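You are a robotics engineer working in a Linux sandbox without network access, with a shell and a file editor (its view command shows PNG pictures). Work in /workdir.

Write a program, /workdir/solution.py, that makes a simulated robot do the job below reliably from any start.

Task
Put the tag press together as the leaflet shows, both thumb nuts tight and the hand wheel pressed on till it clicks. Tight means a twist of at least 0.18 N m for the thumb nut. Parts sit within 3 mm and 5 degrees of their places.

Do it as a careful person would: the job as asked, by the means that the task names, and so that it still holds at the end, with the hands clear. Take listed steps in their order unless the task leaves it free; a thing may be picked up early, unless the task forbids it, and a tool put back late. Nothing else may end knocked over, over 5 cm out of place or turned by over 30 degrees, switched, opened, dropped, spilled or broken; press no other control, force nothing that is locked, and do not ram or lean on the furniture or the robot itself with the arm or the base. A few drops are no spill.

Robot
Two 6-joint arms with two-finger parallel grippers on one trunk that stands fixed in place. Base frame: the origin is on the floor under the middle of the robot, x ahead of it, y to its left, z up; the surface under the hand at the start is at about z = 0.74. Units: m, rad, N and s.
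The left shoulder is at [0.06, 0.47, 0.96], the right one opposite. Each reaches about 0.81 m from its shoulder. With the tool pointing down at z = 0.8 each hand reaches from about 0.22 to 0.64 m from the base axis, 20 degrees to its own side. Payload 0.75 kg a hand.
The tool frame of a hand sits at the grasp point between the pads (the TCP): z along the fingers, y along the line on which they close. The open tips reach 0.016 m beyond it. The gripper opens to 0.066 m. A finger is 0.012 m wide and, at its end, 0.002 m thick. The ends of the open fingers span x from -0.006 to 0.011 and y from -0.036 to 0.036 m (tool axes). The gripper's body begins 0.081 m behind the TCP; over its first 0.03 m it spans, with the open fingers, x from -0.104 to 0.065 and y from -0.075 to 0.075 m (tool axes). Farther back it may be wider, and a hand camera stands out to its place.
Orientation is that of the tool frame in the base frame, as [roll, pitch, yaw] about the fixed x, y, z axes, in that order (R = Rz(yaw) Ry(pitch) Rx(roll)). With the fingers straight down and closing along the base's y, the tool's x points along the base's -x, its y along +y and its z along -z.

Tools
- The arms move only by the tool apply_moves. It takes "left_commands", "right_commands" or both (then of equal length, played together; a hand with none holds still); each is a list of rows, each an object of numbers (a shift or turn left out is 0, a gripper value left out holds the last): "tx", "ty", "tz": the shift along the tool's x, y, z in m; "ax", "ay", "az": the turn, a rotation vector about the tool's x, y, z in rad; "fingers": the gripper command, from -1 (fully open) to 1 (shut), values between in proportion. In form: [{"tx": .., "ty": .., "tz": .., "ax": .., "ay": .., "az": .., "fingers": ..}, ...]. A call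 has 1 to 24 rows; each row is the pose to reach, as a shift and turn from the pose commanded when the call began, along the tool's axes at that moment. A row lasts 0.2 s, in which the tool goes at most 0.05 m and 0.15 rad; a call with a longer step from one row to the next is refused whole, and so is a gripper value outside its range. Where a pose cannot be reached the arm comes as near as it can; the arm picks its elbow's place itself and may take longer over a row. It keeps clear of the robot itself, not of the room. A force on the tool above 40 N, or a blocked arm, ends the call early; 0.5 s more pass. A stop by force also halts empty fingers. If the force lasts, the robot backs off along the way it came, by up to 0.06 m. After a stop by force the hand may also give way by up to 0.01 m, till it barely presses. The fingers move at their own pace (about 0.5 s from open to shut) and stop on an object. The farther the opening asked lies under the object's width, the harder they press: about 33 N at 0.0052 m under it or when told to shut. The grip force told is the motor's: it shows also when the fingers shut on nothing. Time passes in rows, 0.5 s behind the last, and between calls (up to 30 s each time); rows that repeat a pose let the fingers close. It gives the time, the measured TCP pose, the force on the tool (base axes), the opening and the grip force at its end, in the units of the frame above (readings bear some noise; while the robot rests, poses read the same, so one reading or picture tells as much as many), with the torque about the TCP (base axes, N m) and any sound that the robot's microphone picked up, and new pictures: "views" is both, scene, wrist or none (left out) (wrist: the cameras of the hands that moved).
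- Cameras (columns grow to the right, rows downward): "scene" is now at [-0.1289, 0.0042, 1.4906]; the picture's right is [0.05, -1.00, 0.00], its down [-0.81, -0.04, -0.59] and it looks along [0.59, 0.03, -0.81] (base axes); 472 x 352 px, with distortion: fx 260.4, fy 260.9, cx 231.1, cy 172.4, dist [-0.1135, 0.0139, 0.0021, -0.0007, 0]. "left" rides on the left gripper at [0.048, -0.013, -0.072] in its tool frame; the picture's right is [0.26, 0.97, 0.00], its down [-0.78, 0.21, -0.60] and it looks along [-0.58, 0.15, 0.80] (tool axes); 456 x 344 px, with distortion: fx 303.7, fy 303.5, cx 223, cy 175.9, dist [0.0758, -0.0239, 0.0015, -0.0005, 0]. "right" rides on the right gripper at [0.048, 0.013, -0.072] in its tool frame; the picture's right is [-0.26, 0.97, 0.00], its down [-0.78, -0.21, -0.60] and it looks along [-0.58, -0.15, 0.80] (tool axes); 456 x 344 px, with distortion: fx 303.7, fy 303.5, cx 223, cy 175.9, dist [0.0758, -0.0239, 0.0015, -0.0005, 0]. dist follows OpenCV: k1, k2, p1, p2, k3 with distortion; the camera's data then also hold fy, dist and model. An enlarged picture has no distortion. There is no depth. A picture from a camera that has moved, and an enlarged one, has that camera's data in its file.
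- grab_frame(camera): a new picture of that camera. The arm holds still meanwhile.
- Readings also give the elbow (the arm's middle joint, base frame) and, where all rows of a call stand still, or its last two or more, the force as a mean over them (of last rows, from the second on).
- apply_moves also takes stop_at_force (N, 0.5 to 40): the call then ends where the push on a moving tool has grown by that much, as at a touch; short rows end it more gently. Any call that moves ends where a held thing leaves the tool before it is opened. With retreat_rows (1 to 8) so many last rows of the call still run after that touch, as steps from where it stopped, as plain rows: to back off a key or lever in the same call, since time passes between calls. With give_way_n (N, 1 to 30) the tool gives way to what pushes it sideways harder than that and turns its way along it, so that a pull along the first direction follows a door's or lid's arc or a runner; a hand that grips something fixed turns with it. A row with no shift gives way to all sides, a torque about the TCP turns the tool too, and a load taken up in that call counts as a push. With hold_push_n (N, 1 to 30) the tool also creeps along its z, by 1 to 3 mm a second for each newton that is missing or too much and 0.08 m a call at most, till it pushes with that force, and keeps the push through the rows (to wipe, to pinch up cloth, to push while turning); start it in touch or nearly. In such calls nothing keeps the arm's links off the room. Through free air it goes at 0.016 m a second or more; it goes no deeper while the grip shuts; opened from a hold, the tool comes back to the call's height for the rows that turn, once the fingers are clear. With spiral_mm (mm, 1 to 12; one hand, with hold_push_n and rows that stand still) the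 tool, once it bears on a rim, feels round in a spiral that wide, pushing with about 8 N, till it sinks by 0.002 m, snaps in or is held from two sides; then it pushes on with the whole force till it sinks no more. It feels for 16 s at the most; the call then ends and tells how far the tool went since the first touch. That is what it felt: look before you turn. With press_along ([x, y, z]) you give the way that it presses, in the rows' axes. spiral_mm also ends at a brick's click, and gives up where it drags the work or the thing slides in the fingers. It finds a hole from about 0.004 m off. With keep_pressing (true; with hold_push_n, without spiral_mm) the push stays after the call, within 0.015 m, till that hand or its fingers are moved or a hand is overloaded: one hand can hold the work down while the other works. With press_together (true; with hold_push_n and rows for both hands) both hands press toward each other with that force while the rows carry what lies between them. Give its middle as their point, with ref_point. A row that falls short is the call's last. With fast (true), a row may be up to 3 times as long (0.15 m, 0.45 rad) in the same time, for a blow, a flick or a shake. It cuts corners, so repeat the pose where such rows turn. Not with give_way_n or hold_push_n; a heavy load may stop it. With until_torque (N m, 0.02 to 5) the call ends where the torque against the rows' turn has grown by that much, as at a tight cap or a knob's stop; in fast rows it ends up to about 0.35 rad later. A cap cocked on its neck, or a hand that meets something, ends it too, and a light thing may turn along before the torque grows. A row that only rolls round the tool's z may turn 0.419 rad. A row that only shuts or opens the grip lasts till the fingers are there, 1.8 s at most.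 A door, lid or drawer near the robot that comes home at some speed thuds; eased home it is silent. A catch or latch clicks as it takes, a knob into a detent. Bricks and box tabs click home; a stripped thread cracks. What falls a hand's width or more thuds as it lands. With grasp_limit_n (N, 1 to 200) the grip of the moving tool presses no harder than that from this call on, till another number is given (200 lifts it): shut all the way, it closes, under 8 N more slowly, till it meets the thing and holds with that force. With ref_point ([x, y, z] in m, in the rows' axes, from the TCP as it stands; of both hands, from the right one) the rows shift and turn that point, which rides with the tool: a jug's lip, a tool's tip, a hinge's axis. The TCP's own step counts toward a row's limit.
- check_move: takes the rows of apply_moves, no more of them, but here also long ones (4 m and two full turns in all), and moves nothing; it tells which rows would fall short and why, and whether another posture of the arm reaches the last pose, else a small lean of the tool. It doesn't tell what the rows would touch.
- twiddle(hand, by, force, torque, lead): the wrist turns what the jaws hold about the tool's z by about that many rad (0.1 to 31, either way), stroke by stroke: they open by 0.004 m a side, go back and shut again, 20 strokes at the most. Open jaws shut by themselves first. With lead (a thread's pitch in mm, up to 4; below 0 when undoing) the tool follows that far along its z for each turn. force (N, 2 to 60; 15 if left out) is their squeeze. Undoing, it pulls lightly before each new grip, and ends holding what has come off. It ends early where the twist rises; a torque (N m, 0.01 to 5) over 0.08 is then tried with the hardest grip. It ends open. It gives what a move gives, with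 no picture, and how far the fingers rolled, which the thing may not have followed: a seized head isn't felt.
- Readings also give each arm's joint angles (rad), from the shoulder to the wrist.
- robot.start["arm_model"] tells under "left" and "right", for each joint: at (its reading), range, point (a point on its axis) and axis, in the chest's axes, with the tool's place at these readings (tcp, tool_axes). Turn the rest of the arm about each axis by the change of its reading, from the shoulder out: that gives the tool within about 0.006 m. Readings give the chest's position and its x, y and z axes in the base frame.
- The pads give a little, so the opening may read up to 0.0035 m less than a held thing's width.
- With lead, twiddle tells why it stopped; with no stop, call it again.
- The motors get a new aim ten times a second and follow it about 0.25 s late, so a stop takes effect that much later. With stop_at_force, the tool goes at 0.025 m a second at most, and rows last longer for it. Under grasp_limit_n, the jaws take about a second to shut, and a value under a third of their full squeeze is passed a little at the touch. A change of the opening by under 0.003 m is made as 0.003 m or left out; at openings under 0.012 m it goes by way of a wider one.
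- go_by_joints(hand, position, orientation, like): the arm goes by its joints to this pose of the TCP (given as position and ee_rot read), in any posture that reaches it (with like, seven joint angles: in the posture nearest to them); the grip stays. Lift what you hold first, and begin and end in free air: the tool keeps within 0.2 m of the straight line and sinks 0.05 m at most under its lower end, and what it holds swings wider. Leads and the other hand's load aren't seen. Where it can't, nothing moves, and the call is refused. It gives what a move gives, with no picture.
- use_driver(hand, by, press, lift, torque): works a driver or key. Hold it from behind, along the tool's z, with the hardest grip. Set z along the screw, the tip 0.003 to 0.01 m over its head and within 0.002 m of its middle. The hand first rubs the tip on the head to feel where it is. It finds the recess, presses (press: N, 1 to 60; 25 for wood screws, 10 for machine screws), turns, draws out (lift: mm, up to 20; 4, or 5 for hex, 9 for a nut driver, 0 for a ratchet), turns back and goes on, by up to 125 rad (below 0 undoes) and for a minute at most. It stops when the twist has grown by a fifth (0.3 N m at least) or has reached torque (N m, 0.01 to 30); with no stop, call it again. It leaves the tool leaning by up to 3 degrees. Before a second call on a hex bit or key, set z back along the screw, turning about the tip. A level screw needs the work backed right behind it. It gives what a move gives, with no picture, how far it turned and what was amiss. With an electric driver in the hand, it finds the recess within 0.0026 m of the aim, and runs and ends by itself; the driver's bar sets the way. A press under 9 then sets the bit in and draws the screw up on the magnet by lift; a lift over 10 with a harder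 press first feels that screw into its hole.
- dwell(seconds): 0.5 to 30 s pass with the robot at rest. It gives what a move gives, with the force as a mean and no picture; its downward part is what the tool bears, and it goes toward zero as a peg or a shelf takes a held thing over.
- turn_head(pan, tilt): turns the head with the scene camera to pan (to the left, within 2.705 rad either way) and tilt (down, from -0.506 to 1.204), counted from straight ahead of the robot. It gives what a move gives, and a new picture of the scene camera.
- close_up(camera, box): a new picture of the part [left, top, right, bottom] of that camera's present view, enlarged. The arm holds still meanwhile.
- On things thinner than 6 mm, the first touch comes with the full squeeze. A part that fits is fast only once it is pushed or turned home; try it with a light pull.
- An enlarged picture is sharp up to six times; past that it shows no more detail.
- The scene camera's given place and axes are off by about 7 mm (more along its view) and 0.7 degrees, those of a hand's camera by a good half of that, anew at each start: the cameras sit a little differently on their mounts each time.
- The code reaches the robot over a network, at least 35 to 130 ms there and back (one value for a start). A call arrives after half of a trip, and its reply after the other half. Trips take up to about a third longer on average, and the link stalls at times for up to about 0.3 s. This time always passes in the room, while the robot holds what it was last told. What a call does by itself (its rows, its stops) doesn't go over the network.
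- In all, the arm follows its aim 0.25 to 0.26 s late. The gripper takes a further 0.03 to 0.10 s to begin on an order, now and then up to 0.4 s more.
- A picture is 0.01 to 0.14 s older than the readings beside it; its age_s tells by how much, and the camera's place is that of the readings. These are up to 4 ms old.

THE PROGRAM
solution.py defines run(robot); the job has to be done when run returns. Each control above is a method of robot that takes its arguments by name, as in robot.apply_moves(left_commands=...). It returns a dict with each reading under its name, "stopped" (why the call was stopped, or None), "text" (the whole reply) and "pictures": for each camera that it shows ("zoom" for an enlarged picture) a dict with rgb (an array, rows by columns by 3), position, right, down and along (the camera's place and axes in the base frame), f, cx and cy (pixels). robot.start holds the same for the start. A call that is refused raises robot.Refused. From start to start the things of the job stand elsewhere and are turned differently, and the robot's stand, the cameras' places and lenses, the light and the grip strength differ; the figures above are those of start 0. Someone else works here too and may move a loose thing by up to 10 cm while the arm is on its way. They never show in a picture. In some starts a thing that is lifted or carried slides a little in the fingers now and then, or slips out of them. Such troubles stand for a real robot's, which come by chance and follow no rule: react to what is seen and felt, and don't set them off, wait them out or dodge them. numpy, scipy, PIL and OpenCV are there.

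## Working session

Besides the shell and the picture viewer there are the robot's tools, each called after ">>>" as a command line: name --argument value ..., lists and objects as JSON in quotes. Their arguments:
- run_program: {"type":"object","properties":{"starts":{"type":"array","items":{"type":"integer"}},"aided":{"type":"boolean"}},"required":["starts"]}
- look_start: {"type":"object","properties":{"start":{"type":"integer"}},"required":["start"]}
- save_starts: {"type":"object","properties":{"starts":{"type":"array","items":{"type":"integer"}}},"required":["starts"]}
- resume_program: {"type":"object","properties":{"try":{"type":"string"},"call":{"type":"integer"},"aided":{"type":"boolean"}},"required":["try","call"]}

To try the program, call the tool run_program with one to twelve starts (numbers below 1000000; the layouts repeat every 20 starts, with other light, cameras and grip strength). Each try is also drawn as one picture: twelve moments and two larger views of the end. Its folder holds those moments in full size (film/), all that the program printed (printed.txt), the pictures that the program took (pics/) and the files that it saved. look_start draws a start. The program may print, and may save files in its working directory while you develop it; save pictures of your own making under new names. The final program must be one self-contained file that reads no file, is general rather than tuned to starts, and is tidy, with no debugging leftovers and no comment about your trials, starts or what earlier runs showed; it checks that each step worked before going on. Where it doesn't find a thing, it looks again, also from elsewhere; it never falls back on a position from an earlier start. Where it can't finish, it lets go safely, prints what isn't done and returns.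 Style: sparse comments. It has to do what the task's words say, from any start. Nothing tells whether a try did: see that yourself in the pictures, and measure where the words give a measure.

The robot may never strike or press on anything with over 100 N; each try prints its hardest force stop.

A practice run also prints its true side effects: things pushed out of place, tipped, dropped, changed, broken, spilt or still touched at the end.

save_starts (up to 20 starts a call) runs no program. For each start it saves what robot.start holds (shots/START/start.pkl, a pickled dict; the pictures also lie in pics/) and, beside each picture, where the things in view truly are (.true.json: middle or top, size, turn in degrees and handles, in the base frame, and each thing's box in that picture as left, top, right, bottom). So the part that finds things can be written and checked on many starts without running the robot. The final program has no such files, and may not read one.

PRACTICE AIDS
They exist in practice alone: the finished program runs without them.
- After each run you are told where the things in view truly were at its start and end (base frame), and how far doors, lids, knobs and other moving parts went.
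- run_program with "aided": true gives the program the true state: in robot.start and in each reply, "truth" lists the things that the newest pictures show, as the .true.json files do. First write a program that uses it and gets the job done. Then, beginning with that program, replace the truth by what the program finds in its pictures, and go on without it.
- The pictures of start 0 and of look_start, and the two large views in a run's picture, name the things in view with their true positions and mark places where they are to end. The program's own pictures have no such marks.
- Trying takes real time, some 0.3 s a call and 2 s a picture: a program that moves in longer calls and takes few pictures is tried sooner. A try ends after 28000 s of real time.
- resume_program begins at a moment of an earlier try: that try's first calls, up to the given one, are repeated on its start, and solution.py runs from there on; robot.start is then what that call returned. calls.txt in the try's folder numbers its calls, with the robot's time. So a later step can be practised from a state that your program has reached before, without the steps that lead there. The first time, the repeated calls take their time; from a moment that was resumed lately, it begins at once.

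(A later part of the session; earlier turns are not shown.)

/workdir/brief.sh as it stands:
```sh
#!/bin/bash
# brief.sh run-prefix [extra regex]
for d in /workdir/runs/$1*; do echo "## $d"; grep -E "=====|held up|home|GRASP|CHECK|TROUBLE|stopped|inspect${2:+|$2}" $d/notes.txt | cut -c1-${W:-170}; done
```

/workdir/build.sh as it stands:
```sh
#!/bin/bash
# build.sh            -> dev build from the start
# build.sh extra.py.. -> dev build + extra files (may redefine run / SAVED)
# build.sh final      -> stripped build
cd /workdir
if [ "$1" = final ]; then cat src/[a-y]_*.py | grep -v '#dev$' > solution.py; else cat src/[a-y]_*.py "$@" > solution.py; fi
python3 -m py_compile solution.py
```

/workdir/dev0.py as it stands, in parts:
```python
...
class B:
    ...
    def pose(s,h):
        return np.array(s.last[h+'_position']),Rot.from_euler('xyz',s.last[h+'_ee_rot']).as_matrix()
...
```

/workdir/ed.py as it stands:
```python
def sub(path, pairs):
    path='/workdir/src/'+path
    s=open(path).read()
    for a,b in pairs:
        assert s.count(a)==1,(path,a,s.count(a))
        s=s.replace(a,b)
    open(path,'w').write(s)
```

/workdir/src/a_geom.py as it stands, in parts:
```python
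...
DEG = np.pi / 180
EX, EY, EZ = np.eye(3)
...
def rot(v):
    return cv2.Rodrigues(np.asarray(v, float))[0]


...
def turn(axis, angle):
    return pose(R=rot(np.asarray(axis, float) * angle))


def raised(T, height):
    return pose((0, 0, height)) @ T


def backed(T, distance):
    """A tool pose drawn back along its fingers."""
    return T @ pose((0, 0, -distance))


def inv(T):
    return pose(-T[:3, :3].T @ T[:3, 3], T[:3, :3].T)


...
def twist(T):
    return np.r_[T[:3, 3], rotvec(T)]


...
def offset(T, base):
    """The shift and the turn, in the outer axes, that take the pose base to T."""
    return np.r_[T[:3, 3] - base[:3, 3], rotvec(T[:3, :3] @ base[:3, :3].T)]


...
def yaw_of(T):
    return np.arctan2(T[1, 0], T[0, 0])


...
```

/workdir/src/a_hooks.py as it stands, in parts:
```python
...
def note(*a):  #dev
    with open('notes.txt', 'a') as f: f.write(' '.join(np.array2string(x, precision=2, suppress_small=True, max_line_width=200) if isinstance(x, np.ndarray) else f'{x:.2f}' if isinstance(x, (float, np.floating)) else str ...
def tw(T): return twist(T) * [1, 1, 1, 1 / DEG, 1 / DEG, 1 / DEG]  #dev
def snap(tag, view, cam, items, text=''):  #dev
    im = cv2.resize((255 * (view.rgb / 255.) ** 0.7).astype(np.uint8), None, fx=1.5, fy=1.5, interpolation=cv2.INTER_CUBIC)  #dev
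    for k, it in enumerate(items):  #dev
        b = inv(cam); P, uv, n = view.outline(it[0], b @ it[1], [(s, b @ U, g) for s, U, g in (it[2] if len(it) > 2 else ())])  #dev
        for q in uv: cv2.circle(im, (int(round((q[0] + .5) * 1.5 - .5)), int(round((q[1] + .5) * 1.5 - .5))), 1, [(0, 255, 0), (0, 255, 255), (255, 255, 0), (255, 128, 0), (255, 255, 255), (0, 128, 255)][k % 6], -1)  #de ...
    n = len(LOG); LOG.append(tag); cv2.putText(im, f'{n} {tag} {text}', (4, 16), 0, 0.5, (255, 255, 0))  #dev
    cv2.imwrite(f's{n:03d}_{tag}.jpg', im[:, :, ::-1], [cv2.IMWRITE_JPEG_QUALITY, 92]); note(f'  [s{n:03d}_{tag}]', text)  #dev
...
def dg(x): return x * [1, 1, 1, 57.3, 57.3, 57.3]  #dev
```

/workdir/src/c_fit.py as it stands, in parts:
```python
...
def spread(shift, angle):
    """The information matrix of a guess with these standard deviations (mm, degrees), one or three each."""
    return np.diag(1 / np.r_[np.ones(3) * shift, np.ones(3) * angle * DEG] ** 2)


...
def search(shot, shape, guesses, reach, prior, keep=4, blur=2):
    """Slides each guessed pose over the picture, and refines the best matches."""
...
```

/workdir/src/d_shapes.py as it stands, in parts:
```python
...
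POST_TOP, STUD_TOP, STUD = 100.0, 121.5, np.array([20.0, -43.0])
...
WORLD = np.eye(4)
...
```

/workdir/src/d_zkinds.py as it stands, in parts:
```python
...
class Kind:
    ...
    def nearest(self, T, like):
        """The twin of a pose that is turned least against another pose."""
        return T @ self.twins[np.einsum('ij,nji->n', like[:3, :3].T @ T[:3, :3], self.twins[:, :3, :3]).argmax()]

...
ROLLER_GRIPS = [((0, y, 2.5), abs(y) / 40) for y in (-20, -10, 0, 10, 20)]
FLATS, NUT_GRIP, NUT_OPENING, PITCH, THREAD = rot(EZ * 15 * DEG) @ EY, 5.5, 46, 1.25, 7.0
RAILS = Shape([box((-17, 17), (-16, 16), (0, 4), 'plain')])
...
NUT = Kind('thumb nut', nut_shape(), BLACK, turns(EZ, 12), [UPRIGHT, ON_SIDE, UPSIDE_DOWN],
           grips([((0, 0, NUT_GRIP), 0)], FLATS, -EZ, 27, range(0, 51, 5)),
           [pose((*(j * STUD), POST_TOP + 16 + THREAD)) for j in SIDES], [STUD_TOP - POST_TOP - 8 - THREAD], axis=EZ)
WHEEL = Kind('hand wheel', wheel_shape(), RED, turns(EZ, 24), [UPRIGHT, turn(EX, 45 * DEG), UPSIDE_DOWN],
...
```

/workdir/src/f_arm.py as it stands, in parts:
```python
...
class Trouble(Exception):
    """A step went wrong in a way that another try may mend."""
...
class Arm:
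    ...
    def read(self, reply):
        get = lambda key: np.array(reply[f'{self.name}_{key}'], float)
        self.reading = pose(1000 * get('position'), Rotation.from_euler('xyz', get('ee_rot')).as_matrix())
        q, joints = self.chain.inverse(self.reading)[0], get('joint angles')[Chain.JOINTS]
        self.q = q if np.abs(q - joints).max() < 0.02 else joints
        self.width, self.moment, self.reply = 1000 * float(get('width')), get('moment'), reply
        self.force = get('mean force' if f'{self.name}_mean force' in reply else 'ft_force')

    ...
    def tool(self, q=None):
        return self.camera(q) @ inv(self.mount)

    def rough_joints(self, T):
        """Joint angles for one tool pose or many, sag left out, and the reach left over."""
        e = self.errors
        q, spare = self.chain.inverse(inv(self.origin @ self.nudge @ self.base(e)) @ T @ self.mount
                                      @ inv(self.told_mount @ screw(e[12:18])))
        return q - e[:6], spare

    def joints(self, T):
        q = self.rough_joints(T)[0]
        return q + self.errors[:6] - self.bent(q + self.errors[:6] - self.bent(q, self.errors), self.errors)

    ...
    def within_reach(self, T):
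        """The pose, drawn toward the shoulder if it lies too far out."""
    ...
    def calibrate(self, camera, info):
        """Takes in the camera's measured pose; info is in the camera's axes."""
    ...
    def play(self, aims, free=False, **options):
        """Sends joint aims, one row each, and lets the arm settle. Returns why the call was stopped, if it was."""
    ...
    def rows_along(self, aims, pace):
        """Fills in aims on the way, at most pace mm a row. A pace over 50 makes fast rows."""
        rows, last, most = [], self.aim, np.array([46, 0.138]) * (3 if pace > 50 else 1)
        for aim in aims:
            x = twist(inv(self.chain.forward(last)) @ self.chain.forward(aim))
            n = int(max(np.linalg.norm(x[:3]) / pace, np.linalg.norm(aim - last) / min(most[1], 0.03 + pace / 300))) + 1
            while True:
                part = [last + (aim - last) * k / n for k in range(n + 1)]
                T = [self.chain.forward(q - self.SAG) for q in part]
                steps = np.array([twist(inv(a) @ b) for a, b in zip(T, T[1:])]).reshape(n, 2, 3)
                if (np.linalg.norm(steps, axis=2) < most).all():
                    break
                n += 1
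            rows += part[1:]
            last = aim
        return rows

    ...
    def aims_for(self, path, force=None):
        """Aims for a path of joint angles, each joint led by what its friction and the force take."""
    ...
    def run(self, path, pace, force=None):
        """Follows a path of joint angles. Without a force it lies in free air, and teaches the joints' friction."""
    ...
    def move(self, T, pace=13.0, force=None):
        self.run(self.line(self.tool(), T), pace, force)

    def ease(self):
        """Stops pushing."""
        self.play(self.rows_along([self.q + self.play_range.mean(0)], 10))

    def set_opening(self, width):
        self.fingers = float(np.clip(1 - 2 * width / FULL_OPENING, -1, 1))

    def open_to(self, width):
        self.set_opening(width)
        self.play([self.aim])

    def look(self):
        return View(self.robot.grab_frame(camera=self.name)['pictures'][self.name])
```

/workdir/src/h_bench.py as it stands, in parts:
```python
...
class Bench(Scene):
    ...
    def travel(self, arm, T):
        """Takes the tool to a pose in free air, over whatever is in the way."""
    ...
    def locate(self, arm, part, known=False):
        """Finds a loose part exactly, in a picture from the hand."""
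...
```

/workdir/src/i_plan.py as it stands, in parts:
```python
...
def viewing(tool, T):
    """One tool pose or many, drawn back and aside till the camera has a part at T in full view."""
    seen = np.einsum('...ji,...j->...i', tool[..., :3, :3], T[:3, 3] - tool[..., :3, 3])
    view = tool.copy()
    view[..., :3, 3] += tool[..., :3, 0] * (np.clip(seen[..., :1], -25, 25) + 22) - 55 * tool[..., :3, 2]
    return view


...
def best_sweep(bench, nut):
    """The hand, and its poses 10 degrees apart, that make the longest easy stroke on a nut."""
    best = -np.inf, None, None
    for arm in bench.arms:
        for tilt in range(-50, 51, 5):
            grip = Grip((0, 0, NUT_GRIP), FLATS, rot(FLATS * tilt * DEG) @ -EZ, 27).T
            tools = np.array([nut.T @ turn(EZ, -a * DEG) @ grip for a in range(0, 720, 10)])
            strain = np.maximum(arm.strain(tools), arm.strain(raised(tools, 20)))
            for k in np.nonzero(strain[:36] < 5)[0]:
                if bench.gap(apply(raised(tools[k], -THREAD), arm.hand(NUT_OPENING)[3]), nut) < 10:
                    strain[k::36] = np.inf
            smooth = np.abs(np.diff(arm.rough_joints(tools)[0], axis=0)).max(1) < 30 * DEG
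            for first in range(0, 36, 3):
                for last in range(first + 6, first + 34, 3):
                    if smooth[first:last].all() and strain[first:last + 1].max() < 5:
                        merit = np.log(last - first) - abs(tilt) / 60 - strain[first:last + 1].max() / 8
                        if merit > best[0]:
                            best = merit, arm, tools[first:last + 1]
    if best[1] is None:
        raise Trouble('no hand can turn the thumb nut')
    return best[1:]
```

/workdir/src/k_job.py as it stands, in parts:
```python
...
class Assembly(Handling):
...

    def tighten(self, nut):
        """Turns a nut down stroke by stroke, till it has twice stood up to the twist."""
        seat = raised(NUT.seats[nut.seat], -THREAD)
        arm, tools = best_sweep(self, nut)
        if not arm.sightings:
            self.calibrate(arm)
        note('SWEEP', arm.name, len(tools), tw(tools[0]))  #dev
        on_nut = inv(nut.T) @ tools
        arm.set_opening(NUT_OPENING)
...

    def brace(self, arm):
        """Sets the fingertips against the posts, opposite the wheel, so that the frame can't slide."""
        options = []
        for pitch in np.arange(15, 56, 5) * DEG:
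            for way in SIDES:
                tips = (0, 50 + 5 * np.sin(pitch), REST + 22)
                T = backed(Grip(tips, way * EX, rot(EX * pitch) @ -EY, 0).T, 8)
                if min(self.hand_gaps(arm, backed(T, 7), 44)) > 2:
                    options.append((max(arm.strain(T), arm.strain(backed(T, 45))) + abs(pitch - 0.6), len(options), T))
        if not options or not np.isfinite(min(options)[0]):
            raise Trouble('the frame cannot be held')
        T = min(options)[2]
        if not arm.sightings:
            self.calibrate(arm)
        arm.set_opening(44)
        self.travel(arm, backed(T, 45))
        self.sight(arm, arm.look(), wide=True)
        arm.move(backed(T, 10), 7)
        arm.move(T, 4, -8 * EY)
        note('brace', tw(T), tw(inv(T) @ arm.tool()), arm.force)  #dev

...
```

```bash
cd /workdir; W=200 ./brief.sh 025 "stroke|NUT|SWEEP|brace|press|said|track|survey .*taken"; cat runs/025*/printed.txt | tail
```

```text
## /workdir/runs/025_start1
track 0.52 1393 [-0.54  0.7   0.   -0.   -0.    0.03]
survey hand wheel 0.66 487 [-133.66  -47.81   21.98    0.3    -1.08    2.19] taken
survey thumb nut 0.66 178 [-133.86 -238.67    7.12    0.28   -0.92   12.88] taken
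survey thumb nut 0.65 179 [-125.66 -172.58    7.35   -0.81   -0.72   -7.65] taken
CHECKPOINT 399 t 613.80 cpu 5.58 23:52:30
===== a thumb nut is not in its place
track 0.53 1393 [-0.   -0.01  0.   -0.   -0.    0.01]
GRASP thumb nut miss [-0.37 -0.22 -0.71 -0.02  0.02 -0.05] after [-0.3  -0.43 -0.41  0.16  0.03 -0.05] width 26.50 27 29.80
  held up 1 6.28 [0.15 0.79] aimed [0. 0.]
  held up 2 6.31 [ 1.39 -0.36] aimed [ 0.   -0.75]
  home 3 -0.43 [ 0.07 -0.8 ] aimed [-0.5 -0.5]
  [s010_inspect] 0.76 171 [ 0.1 -0.6 -0.3 -0.7 -0.  -1.6]
CHECKPOINT 435 t 680.30 cpu 9.94 23:54:06
===== a thumb nut is not tight
SWEEP right 31 [ 17.2  -43.75 136.5  178.46  23.49   0.  ]
stroke 122.78 30 [ 0.78 -0.1   1.92  0.19  0.31  0.09] [12.85 11.15  0.05] [0.13 0.32 0.13] 25.70 705.90
stroke 121.74 30 [-2.23 -0.03 -0.45  0.08 -0.31 -0.27] [8.95 7.17 2.79] [-0.17  0.09  0.15] 26.60 722.10
stroke 120.70 30 [-1.58  0.08 -1.1  -0.04  0.02 -0.2 ] [3.45 1.53 0.66] [ 0.   -0.19  0.12] 26.80 737.50
stroke 119.66 30 [-2.22 -0.02 -0.14  0.25 -0.26  0.09] [5.85 4.56 0.68] [-0.02 -0.04  0.11] 25.70 753.00
stroke 118.62 30 [-1.23 -0.22 -0.1   0.25 -0.2  -0.02] [6.74 5.48 0.78] [ 0.1  -0.07  0.14] 26.50 767.90
stroke 117.57 30 [-1.29 -0.33 -1.42  0.02 -0.09 -0.19] [10.63  8.31  3.12] [0.02 0.32 0.12] 26.80 782.90
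stroke 116.53 30 [-3.5  -0.06 -2.24  0.25 -0.09  0.22] [2.81 1.19 2.65] [0.21 0.13 0.18] 25.70 798.70
  said right ['stopped in row 15 (right hand): the held thing left the tool; the commanded pose is now the measured one']
stroke 116.00 22 [-20.57  -5.4   -0.58   0.04  -0.87   6.4 ] [4.8 3.5 0.9] [-0.04  0.1  -0.12] 0.00 814.20
  said right ['stopped in row 3 (right hand): the torque grew by the amount asked; the commanded pose is now the measured one']
stroke 116.00 1 [ 0.8   4.59  0.25 -0.6  -0.47  1.83] [-4.7 -3.8 -0.5] [ 0.17 -0.15 -0.45] 25.70 822.90
  said right ['stopped in row 6 (right hand): the torque grew by the amount asked; the commanded pose is now the measured one']
stroke 116.00 4 [14.32  5.98 -0.74 -0.66  0.79  5.23] [-4.7 -5.   0.6] [-0.12  0.16 -0.07] 21.80 830.40
NUT 2 [ 17.57 -48.06 115.68   0.03  -0.11 124.28]
CHECKPOINT 493 t 835.70 cpu 13.13 00:00:18
===== a thumb nut is not in its place
track 0.53 1383 [-0.89 -3.43  0.   -0.   -0.   -2.47]
GRASP thumb nut miss [1.3  0.13 0.36 0.03 0.43 0.03] after [ 0.83  0.14  0.49  0.04  0.2  -0.02] width 25.90 27 30.20
  home 1 0.50 [ 0.17 -0.1 ] aimed [0. 0.]
  [s023_inspect] 0.81 146 [ 0.2 -0.2  0.3  0.8  0.6  0.2]
CHECKPOINT 522 t 881.70 cpu 17.04 00:01:22
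===== a thumb nut is not tight
SWEEP right 13 [ -20.19   43.71  136.98 -134.84  103.47   17.75]
stroke 122.09 12 [ 2.75  0.68 -0.43  0.16  0.06 -0.42] [ -8.59 -13.08   0.62] [0.32 0.   0.15] 26.60 896.20
stroke 121.68 12 [ 0.78  0.83 -0.69  0.17  0.29  0.01] [ -8.94 -13.18   2.88] [0.42 0.   0.17] 25.70 907.10
stroke 121.26 12 [ 1.24  0.91 -1.49  0.1  -0.16  0.13] [ -8.32 -12.14   3.2 ] [0.27 0.   0.12] 26.60 918.00
stroke 120.84 12 [ 2.32  1.03 -1.23 -0.27  0.28 -0.47] [-10.97 -14.63   4.04] [0.22 0.   0.17] 26.60 929.50
stroke 120.43 12 [-2.51  1.23 -3.03 -0.93 -0.25 -0.03] [-5.34 -8.92  3.36] [ 0.21 -0.06  0.16] 25.70 940.00
stroke 120.01 12 [ 0.56  2.47  1.16 -0.28  0.05 -0.14] [-5.71 -9.27  0.35] [ 0.45 -0.09  0.15] 26.60 951.00
stroke 119.59 12 [10.62  2.9   1.22 -0.05  0.58 -0.79] [ -9.07 -11.71   0.31] [0.25 0.06 0.12] 25.70 961.90
stroke 119.18 12 [ 6.03  3.23 -2.62 -0.23  0.23 -0.81] [-7.76 -9.87  3.11] [0.31 0.04 0.16] 26.30 972.00
stroke 118.76 12 [ 8.76  3.33 -0.99 -0.21  0.29 -0.74] [ -8.9  -10.64   2.14] [0.32 0.02 0.13] 26.80 984.00
stroke 118.34 12 [ 6.44  4.3  -1.87 -0.75  0.34 -0.41] [-7.36 -9.65  0.19] [ 0.38 -0.06  0.18] 26.30 994.90
stroke 117.93 12 [ 9.06  4.74  0.64 -0.3   0.23 -0.63] [ -8.1  -10.08   0.58] [ 0.27 -0.12  0.17] 25.70 1006.20
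stroke 117.51 12 [11.01  4.43 -1.03 -0.55  0.29 -1.5 ] [-7.7  -9.15  1.12] [0.25 0.03 0.25] 25.70 1017.10
stroke 117.09 12 [ 6.33  5.04 -3.09 -0.74 -0.17 -0.79] [ -8.38 -10.06   2.88] [ 0.08 -0.11  0.17] 26.30 1027.10
stroke 116.68 12 [ 8.44  5.24 -2.66 -0.54  0.06 -0.9 ] [ -8.87 -10.67   1.91] [0.28 0.08 0.17] 25.70 1038.80
stroke 116.26 12 [ 8.42  5.23 -0.28 -0.81  0.45 -1.01] [-6.73 -7.97  0.27] [0.19 0.04 0.19] 26.60 1050.20
stroke 116.00 12 [ 9.5   5.22  0.94 -0.66  0.05 -1.11] [-6.37 -7.97 -0.11] [ 0.44 -0.14  0.22] 26.30 1061.90
stroke 116.00 12 [10.93  5.85  1.62 -0.67  0.57 -1.11] [-6.33 -8.74 -2.95] [ 0.37 -0.17  0.24] 25.70 1073.20
TROUBLE the fingers missed the thumb nut 
track 0.49 1377 [ 0.24  6.27  0.   -0.   -0.   -0.72]
survey hand wheel 0.64 487 [-129.51  -57.48   21.8     0.71   -0.97    4.96] taken
CHECKPOINT 605 t 1090.70 cpu 21.05 00:10:00
===== a thumb nut is not tight
SWEEP right 13 [ -19.81   42.65  136.08 -134.19  102.12   18.35]
stroke 115.60 12 [ 1.99  1.2   0.51  0.17 -0.12 -0.35] [ -8.85 -12.16   2.67] [0.07 0.08 0.21] 26.30 1108.20
  said right ['stopped in row 4 (right hand): the torque grew by the amount asked; the commanded pose is now the measured one']
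stroke 116.00 3 [-0.62  1.11  0.13 -0.1  -0.17 -0.14] [-3.4 -3.4 -1.8] [-0.08 -0.29 -0.42] 25.90 1117.20
  said right ['stopped in row 3 (right hand): the torque grew by the amount asked; the commanded pose is now the measured one']
stroke 116.00 1 [-0.16  1.15 -0.11 -1.38 -0.28 -5.38] [-9.2 -9.9 -1.5] [ 0.02 -0.16 -0.23] 26.50 1124.80
NUT 2 [-20.55  42.26 115.56   0.07  -0.15 166.47]
CHECKPOINT 625 t 1129.60 cpu 22.89 00:11:12
===== a hand wheel is not in its place
track 0.38 1341 [ 2.6   0.99  0.   -0.    0.    0.32]
GRASP hand wheel miss [ 0.2   0.68 -0.37 -0.04 -0.21 -0.04] after [ 0.38  1.03 -0.16 -0.18 -0.22 -0.38] width 52.40 54 30.10
  home 1 -0.35 [ 0.85 -0.21] aimed [0. 0.]
brace [  0.    64.31  86.55  94.15  94.15 -49.01] [-2.    1.18 -2.81 -0.36 -0.44  0.18] [-6.65 16.51  3.1 ]
  press [ 1.3   0.13  0.01  0.09 -0.03 -0.13] [-1.75 -7.15  2.3 ] [-4.98, 16.13, 2.97]
  press [ 1.3   0.33 -0.09  0.09 -0.03 -0.13] [-1.11 -9.09  2.08] [-4.39, 15.7, 2.51]
  press [ 1.28  0.82  0.11  0.11 -0.02 -0.19] [ -3.35 -13.99   2.8 ] [-4.33, 15.58, 2.62]
  press [ 1.37  1.02  0.21  0.11  0.1  -0.25] [ -1.03 -15.91   0.37] [-3.75, 15.22, 2.28]
  said right ['heard: snap']
  press [ 0.83  2.19  0.11  0.17 -0.   -0.25] [ -5.23 -19.35   3.01] [-3.04, 15.17, 2.61]
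CHECKPOINT 668 t 1201.20 cpu 27.11 00:14:22
Trying again: the fingers missed the thumb nut
The press is assembled.
```

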